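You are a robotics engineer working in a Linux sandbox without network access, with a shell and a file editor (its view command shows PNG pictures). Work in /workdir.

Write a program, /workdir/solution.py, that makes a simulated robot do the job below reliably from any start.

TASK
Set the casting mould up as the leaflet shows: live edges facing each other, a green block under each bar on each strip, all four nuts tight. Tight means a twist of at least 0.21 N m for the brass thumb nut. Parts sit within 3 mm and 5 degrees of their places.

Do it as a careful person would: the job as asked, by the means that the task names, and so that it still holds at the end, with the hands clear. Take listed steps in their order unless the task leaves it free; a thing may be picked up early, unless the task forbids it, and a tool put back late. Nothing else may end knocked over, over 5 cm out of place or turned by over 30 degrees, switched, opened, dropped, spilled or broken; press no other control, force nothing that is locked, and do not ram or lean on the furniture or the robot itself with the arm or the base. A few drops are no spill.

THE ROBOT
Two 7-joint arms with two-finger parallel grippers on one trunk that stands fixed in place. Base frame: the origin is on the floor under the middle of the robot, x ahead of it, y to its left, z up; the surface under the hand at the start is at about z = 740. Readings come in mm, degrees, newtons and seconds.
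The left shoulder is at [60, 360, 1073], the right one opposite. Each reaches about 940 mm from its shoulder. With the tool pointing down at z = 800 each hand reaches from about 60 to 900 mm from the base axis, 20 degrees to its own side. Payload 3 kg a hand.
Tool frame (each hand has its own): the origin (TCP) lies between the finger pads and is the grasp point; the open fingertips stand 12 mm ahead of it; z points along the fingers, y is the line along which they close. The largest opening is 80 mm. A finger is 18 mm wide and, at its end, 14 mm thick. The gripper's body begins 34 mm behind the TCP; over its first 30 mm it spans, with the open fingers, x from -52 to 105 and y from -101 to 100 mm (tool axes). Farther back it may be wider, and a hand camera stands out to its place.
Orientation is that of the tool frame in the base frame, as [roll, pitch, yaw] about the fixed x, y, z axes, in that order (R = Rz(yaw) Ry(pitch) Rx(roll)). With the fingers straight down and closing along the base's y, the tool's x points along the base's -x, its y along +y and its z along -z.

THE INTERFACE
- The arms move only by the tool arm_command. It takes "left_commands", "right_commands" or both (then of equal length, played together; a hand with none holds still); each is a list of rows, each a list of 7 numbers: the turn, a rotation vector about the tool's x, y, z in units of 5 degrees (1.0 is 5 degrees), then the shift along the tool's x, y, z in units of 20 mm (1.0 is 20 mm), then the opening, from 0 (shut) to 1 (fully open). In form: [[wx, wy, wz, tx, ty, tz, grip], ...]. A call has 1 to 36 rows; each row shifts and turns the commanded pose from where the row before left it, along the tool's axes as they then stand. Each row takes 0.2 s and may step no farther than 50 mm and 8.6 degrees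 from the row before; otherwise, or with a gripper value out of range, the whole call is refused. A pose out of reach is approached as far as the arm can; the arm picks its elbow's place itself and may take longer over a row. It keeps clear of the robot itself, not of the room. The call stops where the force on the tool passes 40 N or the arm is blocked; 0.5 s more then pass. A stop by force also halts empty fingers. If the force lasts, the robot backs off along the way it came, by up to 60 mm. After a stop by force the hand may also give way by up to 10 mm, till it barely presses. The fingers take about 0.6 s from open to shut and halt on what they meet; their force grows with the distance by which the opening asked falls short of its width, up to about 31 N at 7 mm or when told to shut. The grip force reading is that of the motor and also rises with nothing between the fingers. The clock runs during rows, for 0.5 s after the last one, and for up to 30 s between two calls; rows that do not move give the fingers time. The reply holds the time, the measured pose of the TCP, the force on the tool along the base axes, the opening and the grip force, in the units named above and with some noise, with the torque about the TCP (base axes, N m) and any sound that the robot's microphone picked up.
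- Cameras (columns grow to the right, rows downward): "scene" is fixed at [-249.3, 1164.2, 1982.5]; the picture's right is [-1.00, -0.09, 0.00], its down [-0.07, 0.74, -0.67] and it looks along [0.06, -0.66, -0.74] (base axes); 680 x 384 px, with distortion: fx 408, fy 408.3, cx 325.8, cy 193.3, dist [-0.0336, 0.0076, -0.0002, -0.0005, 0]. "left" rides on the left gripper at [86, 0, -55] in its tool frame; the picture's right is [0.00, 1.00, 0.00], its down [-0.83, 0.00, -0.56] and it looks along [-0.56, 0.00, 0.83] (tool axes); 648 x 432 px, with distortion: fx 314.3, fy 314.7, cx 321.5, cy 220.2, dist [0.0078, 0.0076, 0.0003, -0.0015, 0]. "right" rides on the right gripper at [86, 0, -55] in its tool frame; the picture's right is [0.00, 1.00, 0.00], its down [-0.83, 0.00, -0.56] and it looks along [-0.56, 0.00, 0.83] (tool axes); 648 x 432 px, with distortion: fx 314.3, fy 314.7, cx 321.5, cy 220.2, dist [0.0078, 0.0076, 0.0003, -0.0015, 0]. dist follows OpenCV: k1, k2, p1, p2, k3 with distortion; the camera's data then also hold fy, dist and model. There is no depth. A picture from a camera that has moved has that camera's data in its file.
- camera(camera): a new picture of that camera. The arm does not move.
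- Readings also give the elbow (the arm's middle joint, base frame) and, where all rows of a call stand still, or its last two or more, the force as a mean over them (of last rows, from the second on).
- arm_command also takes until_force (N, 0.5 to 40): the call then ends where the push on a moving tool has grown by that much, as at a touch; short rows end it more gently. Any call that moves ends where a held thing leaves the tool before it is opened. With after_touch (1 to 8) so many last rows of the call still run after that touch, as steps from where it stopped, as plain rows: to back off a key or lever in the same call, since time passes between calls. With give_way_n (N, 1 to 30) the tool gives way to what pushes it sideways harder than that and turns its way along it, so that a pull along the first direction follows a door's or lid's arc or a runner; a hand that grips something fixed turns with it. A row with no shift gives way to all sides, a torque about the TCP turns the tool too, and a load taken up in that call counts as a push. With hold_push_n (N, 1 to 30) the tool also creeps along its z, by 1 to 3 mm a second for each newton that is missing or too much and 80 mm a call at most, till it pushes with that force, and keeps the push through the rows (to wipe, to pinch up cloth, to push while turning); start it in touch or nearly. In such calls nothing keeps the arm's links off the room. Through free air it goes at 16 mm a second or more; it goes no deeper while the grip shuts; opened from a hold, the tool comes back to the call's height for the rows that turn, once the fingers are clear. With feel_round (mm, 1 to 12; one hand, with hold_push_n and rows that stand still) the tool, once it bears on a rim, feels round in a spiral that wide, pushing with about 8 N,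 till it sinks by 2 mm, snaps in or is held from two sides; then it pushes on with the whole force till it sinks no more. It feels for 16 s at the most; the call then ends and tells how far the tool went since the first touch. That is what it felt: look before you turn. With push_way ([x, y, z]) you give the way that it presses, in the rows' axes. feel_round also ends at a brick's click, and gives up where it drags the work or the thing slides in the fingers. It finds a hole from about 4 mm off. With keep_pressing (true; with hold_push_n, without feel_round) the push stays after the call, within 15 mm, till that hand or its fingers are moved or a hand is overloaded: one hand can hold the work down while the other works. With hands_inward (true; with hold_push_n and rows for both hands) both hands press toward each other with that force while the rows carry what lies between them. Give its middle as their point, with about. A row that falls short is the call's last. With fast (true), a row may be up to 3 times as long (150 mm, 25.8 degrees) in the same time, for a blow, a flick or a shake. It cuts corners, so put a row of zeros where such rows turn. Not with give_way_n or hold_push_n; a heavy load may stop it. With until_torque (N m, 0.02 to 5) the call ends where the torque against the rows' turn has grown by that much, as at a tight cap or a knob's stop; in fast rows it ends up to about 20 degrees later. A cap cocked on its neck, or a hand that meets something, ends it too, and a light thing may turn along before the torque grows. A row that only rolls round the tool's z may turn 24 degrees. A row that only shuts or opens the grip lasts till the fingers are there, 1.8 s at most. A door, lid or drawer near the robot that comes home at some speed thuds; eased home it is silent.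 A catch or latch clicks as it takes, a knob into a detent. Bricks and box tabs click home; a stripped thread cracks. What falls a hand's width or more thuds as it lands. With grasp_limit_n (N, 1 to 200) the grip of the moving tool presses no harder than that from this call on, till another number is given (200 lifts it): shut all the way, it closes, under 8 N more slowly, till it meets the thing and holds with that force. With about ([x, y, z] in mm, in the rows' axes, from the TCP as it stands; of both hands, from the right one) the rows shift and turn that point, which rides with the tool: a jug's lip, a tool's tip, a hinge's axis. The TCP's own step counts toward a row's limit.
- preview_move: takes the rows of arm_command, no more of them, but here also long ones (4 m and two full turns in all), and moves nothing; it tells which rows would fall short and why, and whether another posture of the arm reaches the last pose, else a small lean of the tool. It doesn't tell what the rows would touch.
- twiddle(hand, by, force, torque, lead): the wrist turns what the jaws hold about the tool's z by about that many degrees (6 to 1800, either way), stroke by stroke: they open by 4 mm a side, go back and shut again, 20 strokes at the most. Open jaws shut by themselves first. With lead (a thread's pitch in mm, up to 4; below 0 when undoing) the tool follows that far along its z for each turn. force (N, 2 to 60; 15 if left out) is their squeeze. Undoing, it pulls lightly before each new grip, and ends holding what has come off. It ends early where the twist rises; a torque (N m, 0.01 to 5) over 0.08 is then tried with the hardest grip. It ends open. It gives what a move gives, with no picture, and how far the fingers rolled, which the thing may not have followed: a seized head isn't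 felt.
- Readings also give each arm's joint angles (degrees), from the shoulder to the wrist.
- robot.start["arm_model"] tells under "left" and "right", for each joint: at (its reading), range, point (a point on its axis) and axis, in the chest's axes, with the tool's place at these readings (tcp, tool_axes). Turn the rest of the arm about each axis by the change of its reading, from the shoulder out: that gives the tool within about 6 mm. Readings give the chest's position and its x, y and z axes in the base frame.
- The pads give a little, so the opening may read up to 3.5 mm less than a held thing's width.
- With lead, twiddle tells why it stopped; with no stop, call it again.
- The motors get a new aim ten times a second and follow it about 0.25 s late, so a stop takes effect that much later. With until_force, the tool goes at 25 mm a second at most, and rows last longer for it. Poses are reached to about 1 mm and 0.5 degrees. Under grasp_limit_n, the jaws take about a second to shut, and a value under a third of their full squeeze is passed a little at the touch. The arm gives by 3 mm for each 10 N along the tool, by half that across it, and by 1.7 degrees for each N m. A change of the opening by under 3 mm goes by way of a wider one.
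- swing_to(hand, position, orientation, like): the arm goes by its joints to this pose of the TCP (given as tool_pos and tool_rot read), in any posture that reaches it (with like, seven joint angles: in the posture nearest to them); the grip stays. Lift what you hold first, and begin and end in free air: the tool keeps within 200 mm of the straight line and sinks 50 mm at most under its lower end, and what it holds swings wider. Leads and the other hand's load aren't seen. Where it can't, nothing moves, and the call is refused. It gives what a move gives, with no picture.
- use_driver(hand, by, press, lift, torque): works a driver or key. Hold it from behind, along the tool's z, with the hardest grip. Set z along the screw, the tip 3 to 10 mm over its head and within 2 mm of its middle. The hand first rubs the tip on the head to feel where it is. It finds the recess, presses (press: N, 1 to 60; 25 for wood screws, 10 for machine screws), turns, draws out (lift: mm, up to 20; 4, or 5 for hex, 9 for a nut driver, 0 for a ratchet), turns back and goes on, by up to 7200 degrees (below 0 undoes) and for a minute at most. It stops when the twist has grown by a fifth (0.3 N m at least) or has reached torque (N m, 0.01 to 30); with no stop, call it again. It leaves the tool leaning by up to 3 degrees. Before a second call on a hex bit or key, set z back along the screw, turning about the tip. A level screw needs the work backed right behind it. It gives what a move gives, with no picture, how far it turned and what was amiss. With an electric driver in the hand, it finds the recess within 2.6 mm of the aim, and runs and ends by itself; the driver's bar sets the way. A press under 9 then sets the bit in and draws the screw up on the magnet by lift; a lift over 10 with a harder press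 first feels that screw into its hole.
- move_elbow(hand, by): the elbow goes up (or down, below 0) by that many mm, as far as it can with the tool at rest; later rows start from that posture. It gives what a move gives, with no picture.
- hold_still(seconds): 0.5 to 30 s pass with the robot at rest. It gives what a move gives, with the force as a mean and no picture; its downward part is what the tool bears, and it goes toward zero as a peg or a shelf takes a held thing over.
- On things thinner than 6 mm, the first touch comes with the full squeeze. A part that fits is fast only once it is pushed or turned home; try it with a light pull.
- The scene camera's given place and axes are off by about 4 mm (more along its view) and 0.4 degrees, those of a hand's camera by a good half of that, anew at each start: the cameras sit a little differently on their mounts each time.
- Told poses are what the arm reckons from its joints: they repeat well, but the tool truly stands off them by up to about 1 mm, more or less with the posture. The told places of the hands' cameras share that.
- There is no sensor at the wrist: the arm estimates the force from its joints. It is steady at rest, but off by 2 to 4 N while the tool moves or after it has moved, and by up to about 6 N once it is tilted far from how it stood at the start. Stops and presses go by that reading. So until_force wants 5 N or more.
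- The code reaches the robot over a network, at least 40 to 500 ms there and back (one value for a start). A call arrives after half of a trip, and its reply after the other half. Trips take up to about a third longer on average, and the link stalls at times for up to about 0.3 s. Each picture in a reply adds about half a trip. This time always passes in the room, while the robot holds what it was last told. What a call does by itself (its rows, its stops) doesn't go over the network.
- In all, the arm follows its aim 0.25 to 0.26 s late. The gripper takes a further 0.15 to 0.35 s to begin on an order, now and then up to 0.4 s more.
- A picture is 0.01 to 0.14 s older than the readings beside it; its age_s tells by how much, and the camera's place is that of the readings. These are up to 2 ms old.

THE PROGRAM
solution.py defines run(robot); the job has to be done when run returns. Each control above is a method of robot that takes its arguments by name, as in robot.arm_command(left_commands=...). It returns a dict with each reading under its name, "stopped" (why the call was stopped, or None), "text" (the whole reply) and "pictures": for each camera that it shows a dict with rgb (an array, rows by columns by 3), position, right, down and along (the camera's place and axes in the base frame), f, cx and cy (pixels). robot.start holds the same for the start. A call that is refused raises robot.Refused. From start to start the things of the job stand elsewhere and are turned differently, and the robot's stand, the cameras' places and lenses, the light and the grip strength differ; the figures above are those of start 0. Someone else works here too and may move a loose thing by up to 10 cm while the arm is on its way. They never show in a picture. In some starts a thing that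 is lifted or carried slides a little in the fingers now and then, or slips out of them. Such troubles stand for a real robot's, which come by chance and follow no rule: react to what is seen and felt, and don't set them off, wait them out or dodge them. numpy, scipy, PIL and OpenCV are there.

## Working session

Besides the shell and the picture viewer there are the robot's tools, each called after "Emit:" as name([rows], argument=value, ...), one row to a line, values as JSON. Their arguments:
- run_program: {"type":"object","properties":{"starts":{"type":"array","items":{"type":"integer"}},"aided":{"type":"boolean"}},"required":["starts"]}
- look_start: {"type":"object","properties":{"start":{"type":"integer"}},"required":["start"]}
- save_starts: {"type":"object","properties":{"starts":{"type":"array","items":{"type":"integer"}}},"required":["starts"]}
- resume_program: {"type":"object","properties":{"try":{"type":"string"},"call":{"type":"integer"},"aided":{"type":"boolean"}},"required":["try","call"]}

Start 0 reads:
t: 0.0
left_tool_pos: [602.1, 309.8, 1104.5]
left_tool_rot: [-180.0, 0.0, -180.0]
left_force: [0.0, 0.0, 0.0]
left_torque: [0.0, 0.0, 0.0]
left_width: 80.0
left_grasp_force: 0.1
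left_joint angles: [5.1, -1.9, 0.2, 115.7, 0.0, 66.1, 5.3]
left_elbow: [132.0, 352.9, 1391.9]
right_tool_pos: [593.4, -174.6, 1011.4]
right_tool_rot: [180.0, 0.0, 180.0]
right_force: [0.0, 0.0, 0.0]
right_torque: [0.0, 0.0, 0.0]
right_width: 80.0
right_grasp_force: 0.0
right_joint angles: [13.7, 6.5, 5.6, 119.6, -0.8, 54.0, 19.7]
right_elbow: [171.8, -323.9, 1377.9]
chest position: [-0.1, -0.2, 1073.0]
chest axes: [[1.0, 0.0004, 0.0], [-0.0004, 1.0, 0.0], [0.0, 0.0, 1.0]]
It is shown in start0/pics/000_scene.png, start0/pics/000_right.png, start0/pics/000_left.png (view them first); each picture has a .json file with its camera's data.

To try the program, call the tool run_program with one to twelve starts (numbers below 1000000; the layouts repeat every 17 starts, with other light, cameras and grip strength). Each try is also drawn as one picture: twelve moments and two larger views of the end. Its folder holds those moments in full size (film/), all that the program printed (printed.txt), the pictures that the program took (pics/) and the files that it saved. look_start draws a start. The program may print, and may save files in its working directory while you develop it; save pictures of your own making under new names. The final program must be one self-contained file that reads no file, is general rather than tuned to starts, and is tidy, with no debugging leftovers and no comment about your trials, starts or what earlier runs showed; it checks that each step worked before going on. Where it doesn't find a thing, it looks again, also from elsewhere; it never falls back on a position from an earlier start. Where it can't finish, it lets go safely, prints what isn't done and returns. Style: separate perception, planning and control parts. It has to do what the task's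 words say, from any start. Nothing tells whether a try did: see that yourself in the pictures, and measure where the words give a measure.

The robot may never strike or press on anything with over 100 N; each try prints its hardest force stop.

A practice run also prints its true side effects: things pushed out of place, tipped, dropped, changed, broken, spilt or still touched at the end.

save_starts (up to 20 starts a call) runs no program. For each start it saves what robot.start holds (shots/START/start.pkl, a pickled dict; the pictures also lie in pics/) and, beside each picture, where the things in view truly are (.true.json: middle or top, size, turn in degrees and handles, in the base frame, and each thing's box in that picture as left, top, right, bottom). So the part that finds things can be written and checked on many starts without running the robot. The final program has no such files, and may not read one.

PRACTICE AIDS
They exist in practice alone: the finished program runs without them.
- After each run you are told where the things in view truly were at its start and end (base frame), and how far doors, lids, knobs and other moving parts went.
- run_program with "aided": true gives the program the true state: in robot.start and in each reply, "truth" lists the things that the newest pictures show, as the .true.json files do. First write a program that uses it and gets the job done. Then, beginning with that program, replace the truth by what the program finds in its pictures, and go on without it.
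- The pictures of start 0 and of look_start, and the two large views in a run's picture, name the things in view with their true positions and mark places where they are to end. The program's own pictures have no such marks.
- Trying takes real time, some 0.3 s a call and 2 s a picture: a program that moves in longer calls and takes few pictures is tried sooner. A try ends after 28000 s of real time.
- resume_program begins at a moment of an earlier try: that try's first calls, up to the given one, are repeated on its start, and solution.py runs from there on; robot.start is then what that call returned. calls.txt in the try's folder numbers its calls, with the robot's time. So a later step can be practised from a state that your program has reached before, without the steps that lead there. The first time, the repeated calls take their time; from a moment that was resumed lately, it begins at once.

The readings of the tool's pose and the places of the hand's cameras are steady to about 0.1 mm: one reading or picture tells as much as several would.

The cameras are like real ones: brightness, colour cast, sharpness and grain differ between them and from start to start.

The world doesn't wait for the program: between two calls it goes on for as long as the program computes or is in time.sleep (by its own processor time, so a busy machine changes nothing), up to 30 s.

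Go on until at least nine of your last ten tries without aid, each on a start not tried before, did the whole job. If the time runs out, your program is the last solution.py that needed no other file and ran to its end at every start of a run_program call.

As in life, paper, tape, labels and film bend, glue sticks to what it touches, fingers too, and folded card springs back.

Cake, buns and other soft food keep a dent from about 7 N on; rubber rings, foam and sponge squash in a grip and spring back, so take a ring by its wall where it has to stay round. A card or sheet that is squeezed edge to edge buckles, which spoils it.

```bash
cd /workdir; ls -laR . | head -50; nproc; free -g; python3 -c "import cv2, scipy, numpy; print(cv2.__version__, scipy.__version__, numpy.__version__)"; cat start0/pics/*.json
```

```text
.:
total 16
drwxr-xr-x  4 agent agent 4096 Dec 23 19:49 .
drwxr-xr-x 22 root  root  4096 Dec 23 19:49 ..
drwxr-xr-x  2 agent agent 4096 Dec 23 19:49 pics
drwxr-xr-x  3 agent agent 4096 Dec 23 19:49 start0

./pics:
total 8
drwxr-xr-x 2 agent agent 4096 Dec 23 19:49 .
drwxr-xr-x 4 agent agent 4096 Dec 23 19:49 ..

./start0:
total 12
drwxr-xr-x 3 agent agent 4096 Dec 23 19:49 .
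drwxr-xr-x 4 agent agent 4096 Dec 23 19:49 ..
drwxr-xr-x 2 agent agent 4096 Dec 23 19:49 pics

./start0/pics:
total 1128
drwxr-xr-x 2 agent agent   4096 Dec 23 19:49 .
drwxr-xr-x 3 agent agent   4096 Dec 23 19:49 ..
-rw-r--r-- 1 agent agent    270 Jan  1  1970 000_left.json
-rw-r--r-- 1 agent agent 345018 Jan  1  1970 000_left.png
-rw-r--r-- 1 agent agent    272 Jan  1  1970 000_right.json
-rw-r--r-- 1 agent agent 374165 Jan  1  1970 000_right.png
-rw-r--r-- 1 agent agent    279 Jan  1  1970 000_scene.json
-rw-r--r-- 1 agent agent 408598 Jan  1  1970 000_scene.png
2
               total        used        free      shared  buff/cache   available
Mem:               3           0           3           0           0           3
Swap:              0           0           0
4.12.0 1.16.1 2.3.5
{"position": [516.3, 309.9, 1158.9], "right": [-0.0003, 1.0, 0.001], "down": [0.8277, -0.0003, 0.5613], "along": [0.5613, 0.001, -0.8277], "f": 314.3, "cx": 321.5, "cy": 220.2, "fy": 314.7, "dist": [0.0078, 0.0076, 0.0003, -0.0015, 0], "model": "radial", "age_s": 0.039}{"position": [508.1, -174.8, 1065.6], "right": [-0.0005, 1.0, 0.0004], "down": [0.8278, 0.0002, 0.5611], "along": [0.5611, 0.0006, -0.8278], "f": 314.3, "cx": 321.5, "cy": 220.2, "fy": 314.7, "dist": [0.0078, 0.0076, 0.0003, -0.0015, 0], "model": "radial", "age_s": 0.033}{"position": [-249.3, 1164.2, 1982.5], "right": [-0.9958, -0.0915, 0.0], "down": [-0.0682, 0.7417, -0.6673], "along": [0.0611, -0.6645, -0.7448], "f": 408.0, "cx": 325.8, "cy": 193.3, "fy": 408.3, "dist": [-0.0336, 0.0076, -0.0002, -0.0005, 0], "model": "radial", "age_s": 0.046}
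```

View /workdir/start0/pics/000_scene.png

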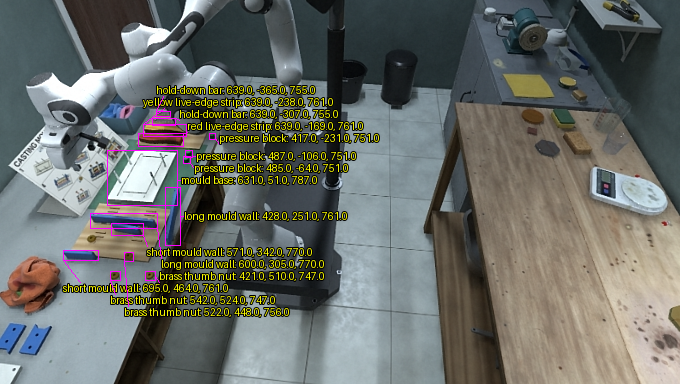

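View /workdir/start0/pics/000_right.png

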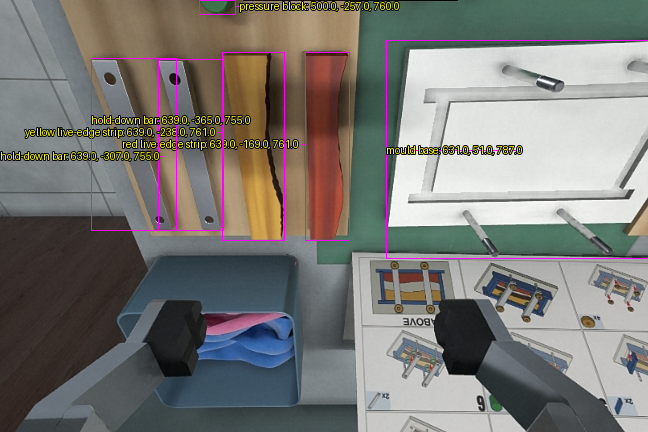

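View /workdir/start0/pics/000_left.png

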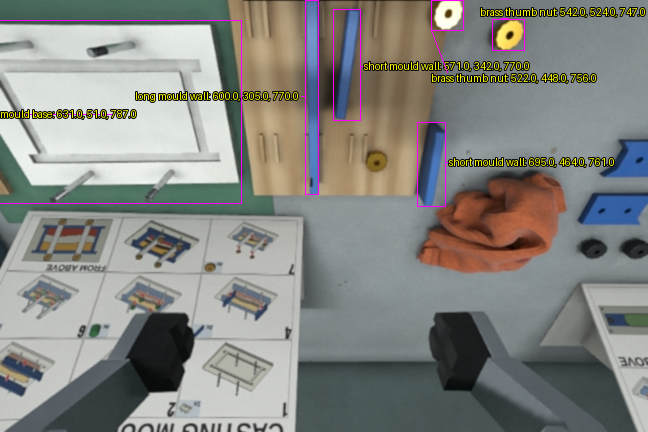

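Emit:
save_starts(starts=[0,1,2,3,4,5,6,7,8,9,10,11,12,13,14,15,16])

```text
shots/0: start.pkl, pics/000_scene.true.json, pics/000_right.true.json, pics/000_left.true.json
shots/1: start.pkl, pics/000_scene.true.json, pics/000_right.true.json, pics/000_left.true.json
shots/2: start.pkl, pics/000_scene.true.json, pics/000_right.true.json, pics/000_left.true.json
shots/3: start.pkl, pics/000_scene.true.json, pics/000_right.true.json, pics/000_left.true.json
shots/4: start.pkl, pics/000_scene.true.json, pics/000_right.true.json, pics/000_left.true.json
shots/5: start.pkl, pics/000_scene.true.json, pics/000_right.true.json, pics/000_left.true.json
shots/6: start.pkl, pics/000_scene.true.json, pics/000_right.true.json, pics/000_left.true.json
shots/7: start.pkl, pics/000_scene.true.json, pics/000_right.true.json, pics/000_left.true.json
shots/8: start.pkl, pics/000_scene.true.json, pics/000_right.true.json, pics/000_left.true.json
shots/9: start.pkl, pics/000_scene.true.json, pics/000_right.true.json, pics/000_left.true.json
shots/10: start.pkl, pics/000_scene.true.json, pics/000_right.true.json, pics/000_left.true.json
shots/11: start.pkl, pics/000_scene.true.json, pics/000_right.true.json, pics/000_left.true.json
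shots/12: start.pkl, pics/000_scene.true.json, pics/000_right.true.json, pics/000_left.true.json
shots/13: start.pkl, pics/000_scene.true.json, pics/000_right.true.json, pics/000_left.true.json
shots/14: start.pkl, pics/000_scene.true.json, pics/000_right.true.json, pics/000_left.true.json
shots/15: start.pkl, pics/000_scene.true.json, pics/000_right.true.json, pics/000_left.true.json
shots/16: start.pkl, pics/000_scene.true.json, pics/000_right.true.json, pics/000_left.true.json
```

Emit:
look_start(start=1)

```text
t: 0.0
left_tool_pos: [630.5, 288.5, 1064.8]
left_tool_rot: [-180.0, 0.0, -180.0]
left_force: [0.0, 0.0, 0.0]
left_torque: [0.0, 0.0, 0.0]
left_width: 80.1
left_grasp_force: 0.1
left_joint angles: [4.6, 5.0, 2.7, 113.2, -0.3, 61.7, 7.3]
left_elbow: [169.0, 347.0, 1381.0]
right_tool_pos: [534.8, -257.3, 1097.8]
right_tool_rot: [-180.0, 0.0, -180.0]
right_force: [0.0, 0.0, 0.0]
right_torque: [0.0, 0.0, 0.0]
right_width: 80.1
right_grasp_force: 0.1
right_joint angles: [5.6, -11.8, 6.3, 127.8, 1.4, 64.0, 11.1]
right_elbow: [75.0, -348.9, 1399.0]
chest position: [0.1, -0.0, 1073.0]
chest axes: [[1.0, 0.0004, 0.0], [-0.0004, 1.0, 0.0], [0.0, 0.0, 1.0]]
pictures: runs/002_start1/pics/000_scene.png, runs/002_start1/pics/000_right.png, runs/002_start1/pics/000_left.png
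```

```bash
cd /workdir; ls shots/0 shots/0/pics; cat shots/0/pics/000_scene.true.json; echo; cat shots/0/pics/000_right.true.json; echo;  cat shots/0/pics/000_left.true.json; python3 -c "
import pickle
d=pickle.load(open('shots/0/start.pkl','rb'))
for k,v in d.items():
    if k!='pictures': print(k,':',v)
print({k:{a:(b if a!='rgb' else b.shape) for a,b in v.items()} for k,v in d['pictures'].items()})
"
```

```text
shots/0:
pics
start.pkl

shots/0/pics:
000_left.json
000_left.png
000_left.true.json
000_right.json
000_right.png
000_right.true.json
000_scene.json
000_scene.png
000_scene.true.json
{"time_s": 0.0, "things": [{"name": "mould base", "centre": [631.0, 51.0, 787.0], "size": [290.0, 190.0, 94.0], "yaw": -89.0, "tilt": 0, "foot_top_z": [740.0, 834.0], "box": [107, 150, 177, 205]}, {"name": "long mould wall", "centre": [428.0, 251.0, 761.0], "size": [250.0, 12.0, 42.0], "yaw": 101.0, "tilt": 0, "foot_top_z": [740.0, 782.0], "box": [165, 187, 180, 245]}, {"name": "short mould wall", "centre": [571.0, 342.0, 770.0], "size": [106.0, 12.0, 42.0], "yaw": -5.0, "tilt": 0, "foot_top_z": [749.0, 791.0], "box": [111, 223, 143, 235]}, {"name": "red live-edge strip", "centre": [639.0, -169.0, 761.0], "size": [196.0, 38.0, 24.0], "yaw": 180.0, "tilt": 0, "foot_top_z": [749.0, 773.0], "box": [138, 133, 183, 146]}, {"name": "hold-down bar", "centre": [639.0, -307.0, 755.0], "size": [184.0, 22.0, 12.0], "yaw": 180.0, "tilt": 0, "foot_top_z": [749.0, 761.0], "box": [152, 118, 175, 125]}, {"name": "long mould wall", "centre": [600.0, 305.0, 770.0], "size": [250.0, 12.0, 42.0], "yaw": 0.0, "tilt": 0, "foot_top_z": [749.0, 791.0], "box": [90, 213, 157, 228]}, {"name": "short mould wall", "centre": [695.0, 464.0, 761.0], "size": [106.0, 12.0, 42.0], "yaw": 3.0, "tilt": 0, "foot_top_z":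 [740.0, 782.0], "box": [63, 250, 98, 260]}, {"name": "yellow live-edge strip", "centre": [639.0, -238.0, 761.0], "size": [196.0, 38.0, 24.0], "yaw": 180.0, "tilt": 0, "foot_top_z": [749.0, 773.0], "box": [143, 124, 186, 136]}, {"name": "hold-down bar", "centre": [639.0, -365.0, 755.0], "size": [184.0, 22.0, 12.0], "yaw": 180.0, "tilt": 0, "foot_top_z": [749.0, 761.0], "box": [156, 111, 170, 116]}, {"name": "pressure block", "centre": [487.0, -106.0, 751.0], "size": [24.0, 24.0, 22.0], "yaw": 8.0, "tilt": 0, "foot_top_z": [740.0, 762.0], "box": [185, 150, 192, 157]}, {"name": "pressure block", "centre": [485.0, -64.0, 751.0], "size": [24.0, 24.0, 22.0], "yaw": 29.0, "tilt": 0, "foot_top_z": [740.0, 762.0], "box": [183, 156, 190, 163]}, {"name": "pressure block", "centre": [500.0, -257.0, 760.0], "size": [24.0, 24.0, 22.0], "yaw": 48.0, "tilt": 0, "foot_top_z": [749.0, 771.0]}, {"name": "pressure block", "centre": [417.0, -231.0, 751.0], "size": [24.0, 24.0, 22.0], "yaw": 74.0, "tilt": 0, "foot_top_z": [740.0, 762.0], "box": [209, 133, 215, 139]}, {"name": "brass thumb nut", "centre": [542.0, 524.0, 747.0], "size": [29.0, 29.0, 15.0], "yaw": -42.0, "tilt": 0, "foot_top_z": [740.0, 755.0], "box": [110, 271, 120, 280]}, {"name": "brass thumb nut", "centre": [522.0, 448.0, 756.0], "size": [29.0, 29.0, 15.0], "yaw": -133.0, "tilt": 0, "foot_top_z": [749.0, 764.0], "box": [124, 252, 133, 261]}, {"name": "brass thumb nut", "centre": [421.0, 510.0, 747.0], "size": [29.0, 29.0, 15.0], "yaw": 124.0, "tilt": 0, "foot_top_z": [740.0, 755.0], "box": [145, 271, 155, 280]}]}
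{"time_s": 0.0, "things": [{"name": "mould base", "centre": [631.0, 51.0, 787.0], "size": [290.0, 190.0, 94.0], "yaw": -89.0, "tilt": 0, "foot_top_z": [740.0, 834.0], "box": [386, 40, 652, 258]}, {"name": "long mould wall", "centre": [428.0, 251.0, 761.0], "size": [250.0, 12.0, 42.0], "yaw": 101.0, "tilt": 0, "foot_top_z": [740.0, 782.0]}, {"name": "short mould wall", "centre": [571.0, 342.0, 770.0], "size": [106.0, 12.0, 42.0], "yaw": -5.0, "tilt": 0, "foot_top_z": [749.0, 791.0]}, {"name": "red live-edge strip", "centre": [639.0, -169.0, 761.0], "size": [196.0, 38.0, 24.0], "yaw": 180.0, "tilt": 0, "foot_top_z": [749.0, 773.0], "box": [305, 52, 349, 240]}, {"name": "hold-down bar", "centre": [639.0, -307.0, 755.0], "size": [184.0, 22.0, 12.0], "yaw": 180.0, "tilt": 0, "foot_top_z": [749.0, 761.0], "box": [158, 59, 223, 230]}, {"name": "long mould wall", "centre": [600.0, 305.0, 770.0], "size": [250.0, 12.0, 42.0], "yaw": 0.0, "tilt": 0, "foot_top_z": [749.0, 791.0]}, {"name": "short mould wall", "centre": [695.0, 464.0, 761.0], "size": [106.0, 12.0, 42.0], "yaw": 3.0, "tilt": 0, "foot_top_z": [740.0, 782.0]}, {"name": "yellow live-edge strip", "centre": [639.0, -238.0, 761.0], "size": [196.0, 38.0, 24.0], "yaw": 180.0, "tilt": 0, "foot_top_z": [749.0, 773.0], "box": [222, 52, 284, 240]}, {"name": "hold-down bar", "centre": [639.0, -365.0, 755.0], "size": [184.0, 22.0, 12.0], "yaw": 180.0, "tilt": 0, "foot_top_z": [749.0, 761.0], "box": [91, 58, 176, 230]}, {"name": "pressure block", "centre": [487.0, -106.0, 751.0], "size": [24.0, 24.0, 22.0], "yaw": 8.0, "tilt": 0, "foot_top_z": [740.0, 762.0]}, {"name": "pressure block", "centre": [485.0, -64.0, 751.0], "size": [24.0, 24.0, 22.0], "yaw": 29.0, "tilt": 0, "foot_top_z": [740.0, 762.0]}, {"name": "pressure block", "centre":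 [500.0, -257.0, 760.0], "size": [24.0, 24.0, 22.0], "yaw": 48.0, "tilt": 0, "foot_top_z": [749.0, 771.0], "box": [199, 0, 235, 14]}, {"name": "pressure block", "centre": [417.0, -231.0, 751.0], "size": [24.0, 24.0, 22.0], "yaw": 74.0, "tilt": 0, "foot_top_z": [740.0, 762.0]}, {"name": "brass thumb nut", "centre": [542.0, 524.0, 747.0], "size": [29.0, 29.0, 15.0], "yaw": -42.0, "tilt": 0, "foot_top_z": [740.0, 755.0]}, {"name": "brass thumb nut", "centre": [522.0, 448.0, 756.0], "size": [29.0, 29.0, 15.0], "yaw": -133.0, "tilt": 0, "foot_top_z": [749.0, 764.0]}, {"name": "brass thumb nut", "centre": [421.0, 510.0, 747.0], "size": [29.0, 29.0, 15.0], "yaw": 124.0, "tilt": 0, "foot_top_z": [740.0, 755.0]}]}
{"time_s": 0.0, "things": [{"name": "mould base", "centre": [631.0, 51.0, 787.0], "size": [290.0, 190.0, 94.0], "yaw": -89.0, "tilt": 0, "foot_top_z": [740.0, 834.0], "box": [-13, 20, 241, 203]}, {"name": "long mould wall", "centre": [428.0, 251.0, 761.0], "size": [250.0, 12.0, 42.0], "yaw": 101.0, "tilt": 0, "foot_top_z": [740.0, 782.0]}, {"name": "short mould wall", "centre": [571.0, 342.0, 770.0], "size": [106.0, 12.0, 42.0], "yaw": -5.0, "tilt": 0, "foot_top_z": [749.0, 791.0], "box": [333, 9, 360, 120]}, {"name": "red live-edge strip", "centre": [639.0, -169.0, 761.0], "size": [196.0, 38.0, 24.0], "yaw": 180.0, "tilt": 0, "foot_top_z": [749.0, 773.0]}, {"name": "hold-down bar", "centre": [639.0, -307.0, 755.0], "size": [184.0, 22.0, 12.0], "yaw": 180.0, "tilt": 0, "foot_top_z": [749.0, 761.0]}, {"name": "long mould wall", "centre": [600.0, 305.0, 770.0], "size": [250.0, 12.0, 42.0], "yaw": 0.0, "tilt": 0, "foot_top_z": [749.0, 791.0], "box": [305, 0, 318, 194]}, {"name": "short mould wall", "centre": [695.0, 464.0, 761.0], "size": [106.0, 12.0, 42.0], "yaw": 3.0, "tilt":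 0, "foot_top_z": [740.0, 782.0], "box": [417, 122, 445, 206]}, {"name": "yellow live-edge strip", "centre": [639.0, -238.0, 761.0], "size": [196.0, 38.0, 24.0], "yaw": 180.0, "tilt": 0, "foot_top_z": [749.0, 773.0]}, {"name": "hold-down bar", "centre": [639.0, -365.0, 755.0], "size": [184.0, 22.0, 12.0], "yaw": 180.0, "tilt": 0, "foot_top_z": [749.0, 761.0]}, {"name": "pressure block", "centre": [487.0, -106.0, 751.0], "size": [24.0, 24.0, 22.0], "yaw": 8.0, "tilt": 0, "foot_top_z": [740.0, 762.0]}, {"name": "pressure block", "centre": [485.0, -64.0, 751.0], "size": [24.0, 24.0, 22.0], "yaw": 29.0, "tilt": 0, "foot_top_z": [740.0, 762.0]}, {"name": "pressure block", "centre": [500.0, -257.0, 760.0], "size": [24.0, 24.0, 22.0], "yaw": 48.0, "tilt": 0, "foot_top_z": [749.0, 771.0]}, {"name": "pressure block", "centre": [417.0, -231.0, 751.0], "size": [24.0, 24.0, 22.0], "yaw": 74.0, "tilt": 0, "foot_top_z": [740.0, 762.0]}, {"name": "brass thumb nut", "centre": [542.0, 524.0, 747.0], "size": [29.0, 29.0, 15.0], "yaw": -42.0, "tilt": 0, "foot_top_z": [740.0, 755.0], "box": [492, 19, 524, 50]}, {"name": "brass thumb nut", "centre": [522.0, 448.0, 756.0], "size": [29.0, 29.0, 15.0], "yaw": -133.0, "tilt": 0, "foot_top_z": [749.0, 764.0], "box": [431, 0, 463, 30]}, {"name": "brass thumb nut", "centre": [421.0, 510.0, 747.0], "size": [29.0, 29.0, 15.0], "yaw": 124.0, "tilt": 0, "foot_top_z": [740.0, 755.0]}]}stopped : None
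text : t: 0.0
left_tool_pos: [602.1, 309.8, 1104.5]
left_tool_rot: [-180.0, 0.0, -180.0]
left_force: [0.0, 0.0, 0.0]
left_torque: [0.0, 0.0, 0.0]
left_width: 80.0
left_grasp_force: 0.1
left_joint angles: [5.1, -1.9, 0.2, 115.7, 0.0, 66.1, 5.3]
left_elbow: [132.0, 352.9, 1391.9]
right_tool_pos: [593.4, -174.6, 1011.4]
right_tool_rot: [180.0, 0.0, 180.0]
right_force: [0.0, 0.0, 0.0]
right_torque: [0.0, 0.0, 0.0]
right_width: 80.0
right_grasp_force: 0.0
right_joint angles: [13.7, 6.5, 5.6, 119.6, -0.8, 54.0, 19.7]
right_elbow: [171.8, -323.9, 1377.9]
chest position: [-0.1, -0.2, 1073.0]
chest axes: [[1.0, 0.0004, 0.0], [-0.0004, 1.0, 0.0], [0.0, 0.0, 1.0]]
t : 0.0
left_tool_pos : [602.1, 309.8, 1104.5]
left_tool_rot : [-180.0, 0.0, -180.0]
left_force : [0.0, 0.0, 0.0]
left_torque : [0.0, 0.0, 0.0]
left_width : 80.0
left_grasp_force : 0.1
left_joint angles : [5.1, -1.9, 0.2, 115.7, 0.0, 66.1, 5.3]
left_elbow : [132.0, 352.9, 1391.9]
right_tool_pos : [593.4, -174.6, 1011.4]
right_tool_rot : [180.0, 0.0, 180.0]
right_force : [0.0, 0.0, 0.0]
right_torque : [0.0, 0.0, 0.0]
right_width : 80.0
right_grasp_force : 0.0
right_joint angles : [13.7, 6.5, 5.6, 119.6, -0.8, 54.0, 19.7]
right_elbow : [171.8, -323.9, 1377.9]
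chest position : [-0.1, -0.2, 1073.0]
chest axes : [[1.0, 0.0004, 0.0], [-0.0004, 1.0, 0.0], [0.0, 0.0, 1.0]]
arm_model : {'left': {'at': [5.15, -1.87, 0.16, 115.74, -0.01, 66.15, 5.29], 'range': [[-164.0, 164.0], [-99.0, 99.0], [-164.0, 164.0], [6.0, 174.0], [-164.0, 164.0], [-33.0, 179.0], [-209.0, 119.0]], 'point': [[60.0, 360.0, 0.0], [60.0, 360.0, 0.0], [49.8, 360.9, 315.8], [131.9, 353.3, 318.5], [514.7, 317.7, 238.5], [514.7, 317.7, 238.5], [602.3, 309.6, 131.5]], 'axis': [[0.0, 0.0, -1.0], [0.0897, 0.996, 0.0], [0.0324, -0.0029, -0.9995], [0.0926, 0.9957, 0.0001], [-0.9105, 0.0846, 0.4047], [0.0926, 0.9957, 0.0003], [0.0003, -0.0003, 1.0]], 'slides': [False, False, False, False, False, False, False], 'tcp': [602.3, 309.6, 31.5], 'tool_axes': [[-1.0, 0.0004, 0.0003], [0.0004, 1.0, 0.0003], [-0.0003, 0.0003, -1.0]]}, 'right': {'at': [13.68, 6.52, 5.6, 119.55, -0.78, 53.97, 19.7], 'range': [[-164.0, 164.0], [-99.0, 99.0], [-164.0, 164.0], [6.0, 174.0], [-164.0, 164.0], [-33.0, 179.0], [-209.0, 119.0]], 'point': [[60.0, -360.0, 0.0], [60.0, -360.0, 0.0], [94.9, -351.5, 314.0], [172.2, -324.4, 304.6], [510.6, -204.4, 145.4], [510.6, -204.4, 145.4], [593.4, -174.8, 38.4]], 'axis': [[0.0, 0.0, 1.0], [-0.2365, 0.9716, 0.0], [0.1103, 0.0268, 0.9935], [-0.3295, 0.9441, 0.0111], [0.7613, 0.2726, -0.5883], [-0.3371, 0.9415, 0.0], [-0.0002, 0.0, -1.0]], 'slides': [False, False, False, False, False, False, False], 'tcp': [593.4, -174.8, -61.6], 'tool_axes': [[-1.0, 0.0, 0.0002], [0.0, 1.0, 0.0], [-0.0002, 0.0, -1.0]]}}
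{'scene': {'position': array([-249.3, 1164.2, 1982.5]), 'right': array([-0.9958, -0.0915,  0.    ]), 'down': array([-0.0682,  0.7417, -0.6673]), 'along': array([ 0.0611, -0.6645, -0.7448]), 'f': 408.0, 'cx': 325.8, 'cy': 193.3, 'fy': 408.3, 'dist': array([-0.0336,  0.0076, -0.0002, -0.0005,  0.    ]), 'model': 'radial', 'age_s': 0.046, 'rgb': (384, 680, 3)}, 'right': {'position': array([ 508.1, -174.8, 1065.6]), 'right': array([-5.e-04,  1.e+00,  4.e-04]), 'down': array([8.278e-01, 2.000e-04, 5.611e-01]), 'along': array([ 5.611e-01,  6.000e-04, -8.278e-01]), 'f': 314.3, 'cx': 321.5, 'cy': 220.2, 'fy': 314.7, 'dist': array([ 0.0078,  0.0076,  0.0003, -0.0015,  0.    ]), 'model': 'radial', 'age_s': 0.033, 'rgb': (432, 648, 3)}, 'left': {'position': array([ 516.3,  309.9, 1158.9]), 'right': array([-3.e-04,  1.e+00,  1.e-03]), 'down': array([ 8.277e-01, -3.000e-04,  5.613e-01]), 'along': array([ 0.5613,  0.001 , -0.8277]), 'f': 314.3, 'cx': 321.5, 'cy': 220.2, 'fy': 314.7, 'dist': array([ 0.0078,  0.0076,  0.0003, -0.0015,  0.    ]), 'model': 'radial', 'age_s': 0.039, 'rgb': (432, 648, 3)}}
```

View /workdir/runs/002_start1/pics/000_scene.png

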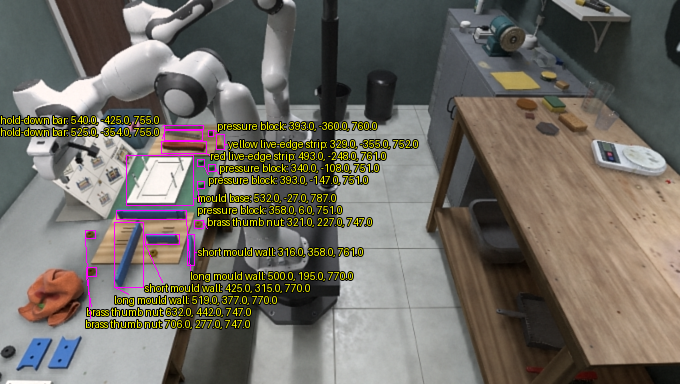

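View /workdir/runs/002_start1/pics/000_left.png

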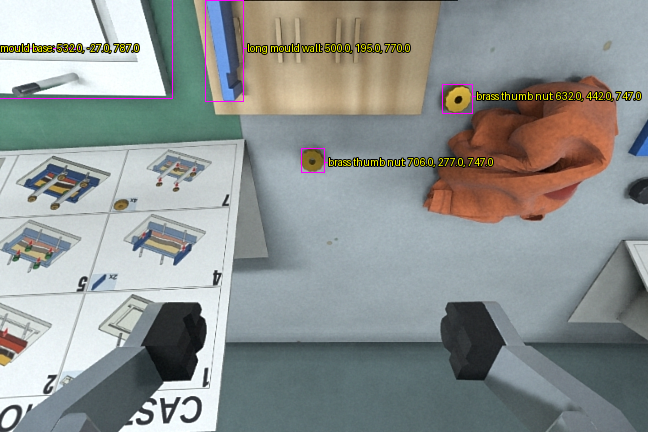

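View /workdir/runs/002_start1/pics/000_right.png

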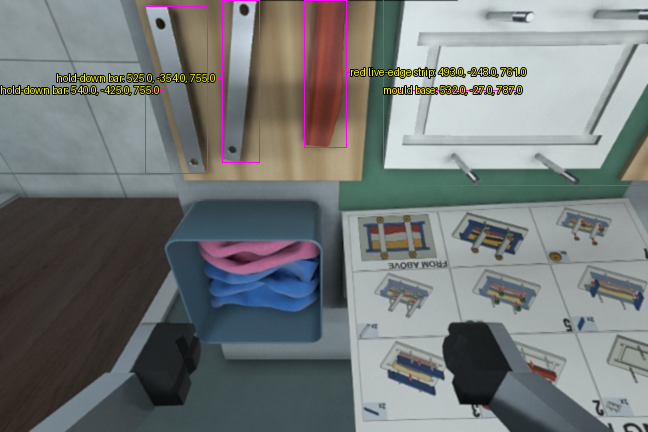

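```bash
cd /workdir; cat > /tmp/lst.py <<'E'
import json,glob
for s in range(17):
    seen={}
    for c in ['scene','left','right']:
        d=json.load(open(f'shots/{s}/pics/000_{c}.true.json'))
        for t in d['things']:
            seen[(t['name'],tuple(t['centre']))]=t
    print('==',s,len(seen))
    for k in sorted(seen):
        t=seen[k]; print('  ',t['name'],t['centre'],t['size'],t['yaw'],t['tilt'],t['foot_top_z'], {a:b for a,b in t.items() if a not in ('name','centre','size','yaw','tilt','foot_top_z','box')} or '')
E
python3 /tmp/lst.py | sed 's/\.0//g'
python3 - <<'E'
from PIL import Image
ims=[Image.open(f'/workdir/shots/{s}/pics/000_scene.png').crop((0,60,300,330)).resize((600,540),Image.LANCZOS) for s in range(17)]
for k in range(3):
    W=Image.new('RGB',(1800,1080))
    for i,im in enumerate(ims[k*6:k*6+6]): W.paste(im,((i%3)*600,(i//3)*540))
    W.save(f'/tmp/m{k}.png')
E
```

```text
== 0 16
   brass thumb nut [421, 510, 747] [29, 29, 15] 124 0 [740, 755] 
   brass thumb nut [522, 448, 756] [29, 29, 15] -133 0 [749, 764] 
   brass thumb nut [542, 524, 747] [29, 29, 15] -42 0 [740, 755] 
   hold-down bar [639, -365, 755] [184, 22, 12] 180 0 [749, 761] 
   hold-down bar [639, -307, 755] [184, 22, 12] 180 0 [749, 761] 
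   long mould wall [428, 251, 761] [250, 12, 42] 101 0 [740, 782] 
   long mould wall [600, 305, 770] [250, 12, 42] 0 0 [749, 791] 
   mould base [631, 51, 787] [290, 190, 94] -89 0 [740, 834] 
   pressure block [417, -231, 751] [24, 24, 22] 74 0 [740, 762] 
   pressure block [485, -64, 751] [24, 24, 22] 29 0 [740, 762] 
   pressure block [487, -106, 751] [24, 24, 22] 8 0 [740, 762] 
   pressure block [500, -257, 760] [24, 24, 22] 48 0 [749, 771] 
   red live-edge strip [639, -169, 761] [196, 38, 24] 180 0 [749, 773] 
   short mould wall [571, 342, 770] [106, 12, 42] -5 0 [749, 791] 
   short mould wall [695, 464, 761] [106, 12, 42] 3 0 [740, 782] 
   yellow live-edge strip [639, -238, 761] [196, 38, 24] 180 0 [749, 773] 
== 1 16
   brass thumb nut [321, 227, 747] [29, 29, 15] 146 0 [740, 755] 
   brass thumb nut [632, 442, 747] [29, 29, 15] -95 0 [740, 755] 
   brass thumb nut [706, 277, 747] [29, 29, 15] -45 0 [740, 755] 
   hold-down bar [525, -354, 755] [184, 22, 12] -13 0 [749, 761] 
   hold-down bar [540, -425, 755] [184, 22, 12] -180 0 [749, 761] 
   long mould wall [500, 195, 770] [250, 12, 42] -180 0 [749, 791] 
   long mould wall [519, 377, 770] [250, 12, 42] 93 0 [749, 791] 
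   mould base [532, -27, 787] [290, 190, 94] -90 0 [740, 834] 
   pressure block [340, -108, 751] [24, 24, 22] 161 0 [740, 762] 
   pressure block [358, 6, 751] [24, 24, 22] 153 0 [740, 762] 
   pressure block [393, -360, 760] [24, 24, 22] 153 0 [749, 771] 
   pressure block [393, -147, 751] [24, 24, 22] -178 0 [740, 762] 
   red live-edge strip [493, -248, 761] [196, 38, 24] 174 0 [749, 773] 
   short mould wall [316, 358, 761] [106, 12, 42] -77 0 [740, 782] 
   short mould wall [425, 315, 770] [106, 12, 42] -180 0 [749, 791] 
   yellow live-edge strip [329, -355, 752] [196, 38, 24] -90 0 [740, 764] 
== 2 16
   brass thumb nut [398, 367, 747] [29, 29, 15] 52 0 [740, 755] 
   brass thumb nut [426, 177, 747] [29, 29, 15] -69 0 [740, 755] 
   brass thumb nut [426, 302, 747] [29, 29, 15] -93 0 [740, 755] 
   brass thumb nut [543, 500, 747] [29, 29, 15] 175 0 [740, 755] 
   hold-down bar [639, -408, 755] [184, 22, 12] -180 0 [749, 761] 
   hold-down bar [639, -350, 755] [184, 22, 12] -180 0 [749, 761] 
   long mould wall [600, 195, 770] [250, 12, 42] -180 0 [749, 791] 
   long mould wall [600, 255, 770] [250, 12, 42] 0 0 [749, 791] 
   mould base [635, -6, 787] [290, 190, 94] -92 0 [740, 834] 
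   pressure block [413, -445, 751] [24, 24, 22] 125 0 [740, 762] 
   pressure block [458, 13, 751] [24, 24, 22] -125 0 [740, 762] 
   red live-edge strip [617, -221, 761] [196, 38, 24] -3 0 [749, 773] 
   short mould wall [481, 423, 768] [106, 12, 42] 107 8 [740, 796] 
   short mould wall [604, 360, 770] [106, 12, 42] 126 0 [749, 791] 
   timber parts board [599, -309, 744] [250, 300, 9] -90 0 [740, 749] 
   yellow live-edge strip [639, -282, 761] [196, 38, 24] -180 0 [749, 773] 
== 3 16
   brass thumb nut [381, 463, 752] [29, 29, 15] -119 54 [733, 772] 
   brass thumb nut [587, 411, 756] [29, 29, 15] -143 0 [749, 764] 
   brass thumb nut [709, 434, 747] [29, 29, 15] -128 0 [740, 755] 
   hold-down bar [540, -375, 755] [184, 22, 12] -180 0 [749, 761] 
   hold-down bar [540, -317, 755] [184, 22, 12] -180 0 [749, 761] 
   long mould wall [500, 245, 770] [250, 12, 42] -180 0 [749, 791] 
   long mould wall [500, 305, 770] [250, 12, 42] 0 0 [749, 791] 
   mould base [528, 27, 787] [290, 190, 94] -89 0 [740, 834] 
   pressure block [334, -14, 751] [24, 24, 22] -82 0 [740, 762] 
   pressure block [341, 35, 751] [24, 24, 22] -86 0 [740, 762] 
   pressure block [355, -242, 760] [24, 24, 22] -160 0 [749, 771] 
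   pressure block [396, -118, 751] [24, 24, 22] -89 0 [740, 762] 
   red live-edge strip [540, -178, 761] [196, 38, 24] -180 0 [749, 773] 
   short mould wall [317, 381, 761] [106, 12, 42] -87 0 [740, 782] 
   short mould wall [356, 107, 761] [106, 12, 42] 165 0 [740, 782] 
   yellow live-edge strip [532, -264, 761] [196, 38, 24] -3 0 [749, 773] 
== 4 16
   brass thumb nut [666, 137, 747] [29, 29, 15] -131 0 [740, 755] 
   brass thumb nut [723, 368, 756] [29, 29, 15] -87 0 [749, 764] 
   brass thumb nut [843, 292, 756] [29, 29, 15] 74 0 [749, 764] 
   hold-down bar [840, -424, 755] [184, 22, 12] -180 0 [749, 761] 
   hold-down bar [840, -366, 755] [184, 22, 12] -180 0 [749, 761] 
   long mould wall [800, 255, 770] [250, 12, 42] 0 0 [749, 791] 
   long mould wall [893, 215, 770] [250, 12, 42] 179 0 [749, 791] 
   mould base [826, 1, 787] [290, 190, 94] -90 0 [740, 834] 
   pressure block [618, -449, 751] [24, 24, 22] 21 0 [740, 762] 
   pressure block [674, -187, 755] [24, 24, 22] 127 28 [737, 772] 
   pressure block [753, -234, 760] [24, 24, 22] -85 0 [749, 771] 
   pressure block [824, -235, 760] [24, 24, 22] 117 0 [749, 771] 
   red live-edge strip [664, -58, 752] [196, 38, 24] -76 0 [740, 764] 
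   short mould wall [702, 434, 761] [106, 12, 42] 8 0 [740, 782] 
   short mould wall [725, 315, 770] [106, 12, 42] -180 0 [749, 791] 
   yellow live-edge strip [840, -298, 761] [196, 38, 24] -180 0 [749, 773] 
== 5 16
   brass thumb nut [389, 471, 749] [29, 29, 15] 135 13 [737, 761] 
   brass thumb nut [480, 590, 747] [29, 29, 15] -72 0 [740, 755] 
   brass thumb nut [564, 471, 756] [29, 29, 15] 135 0 [749, 764] 
   hold-down bar [590, -275, 755] [184, 22, 12] -180 0 [749, 761] 
   hold-down bar [590, -217, 755] [184, 22, 12] -180 0 [749, 761] 
   long mould wall [550, 345, 770] [250, 12, 42] -180 0 [749, 791] 
   long mould wall [550, 405, 770] [250, 12, 42] 0 0 [749, 791] 
   mould base [573, 130, 787] [290, 190, 94] 107 0 [740, 834] 
   pressure block [346, -251, 751] [24, 24, 22] -55 0 [740, 762] 
   pressure block [362, -154, 751] [24, 24, 22] -169 0 [740, 762] 
   pressure block [432, -108, 760] [24, 24, 22] -99 0 [749, 771] 
   pressure block [433, -186, 760] [24, 24, 22] -142 0 [749, 771] 
   red live-edge strip [590, -78, 761] [196, 38, 24] -180 0 [749, 773] 
   short mould wall [611, 624, 761] [106, 12, 42] -162 0 [740, 782] 
   short mould wall [736, 502, 766] [106, 12, 42] 10 6 [740, 793] 
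   yellow live-edge strip [590, -148, 761] [196, 38, 24] -180 0 [749, 773] 
== 6 16
   brass thumb nut [406, 256, 751] [29, 29, 15] -85 40 [736, 767] 
   brass thumb nut [624, 459, 747] [29, 29, 15] 124 0 [740, 755] 
   hold-down bar [490, -267, 755] [184, 22, 12] -180 0 [749, 761] 
   hold-down bar [506, -312, 755] [184, 22, 12] -5 0 [749, 761] 
   long mould wall [450, 295, 770] [250, 12, 42] 180 0 [749, 791] 
   long mould wall [450, 355, 770] [250, 12, 42] 0 0 [749, 791] 
   mould base [436, 73, 787] [290, 190, 94] 158 0 [740, 834] Traceback (most recent call last):
  File "/tmp/lst.py", line 10, in <module>
    t=seen[k]; print('  ',t['name'],t['centre'],t['size'],t['yaw'],t['tilt'],t['foot_top_z'], {a:b for a,b in t.items() if a not in ('name','centre','size','yaw','tilt','foot_top_z','box')} or '')
                                                ~^^^^^^^^
KeyError: 'size'
```

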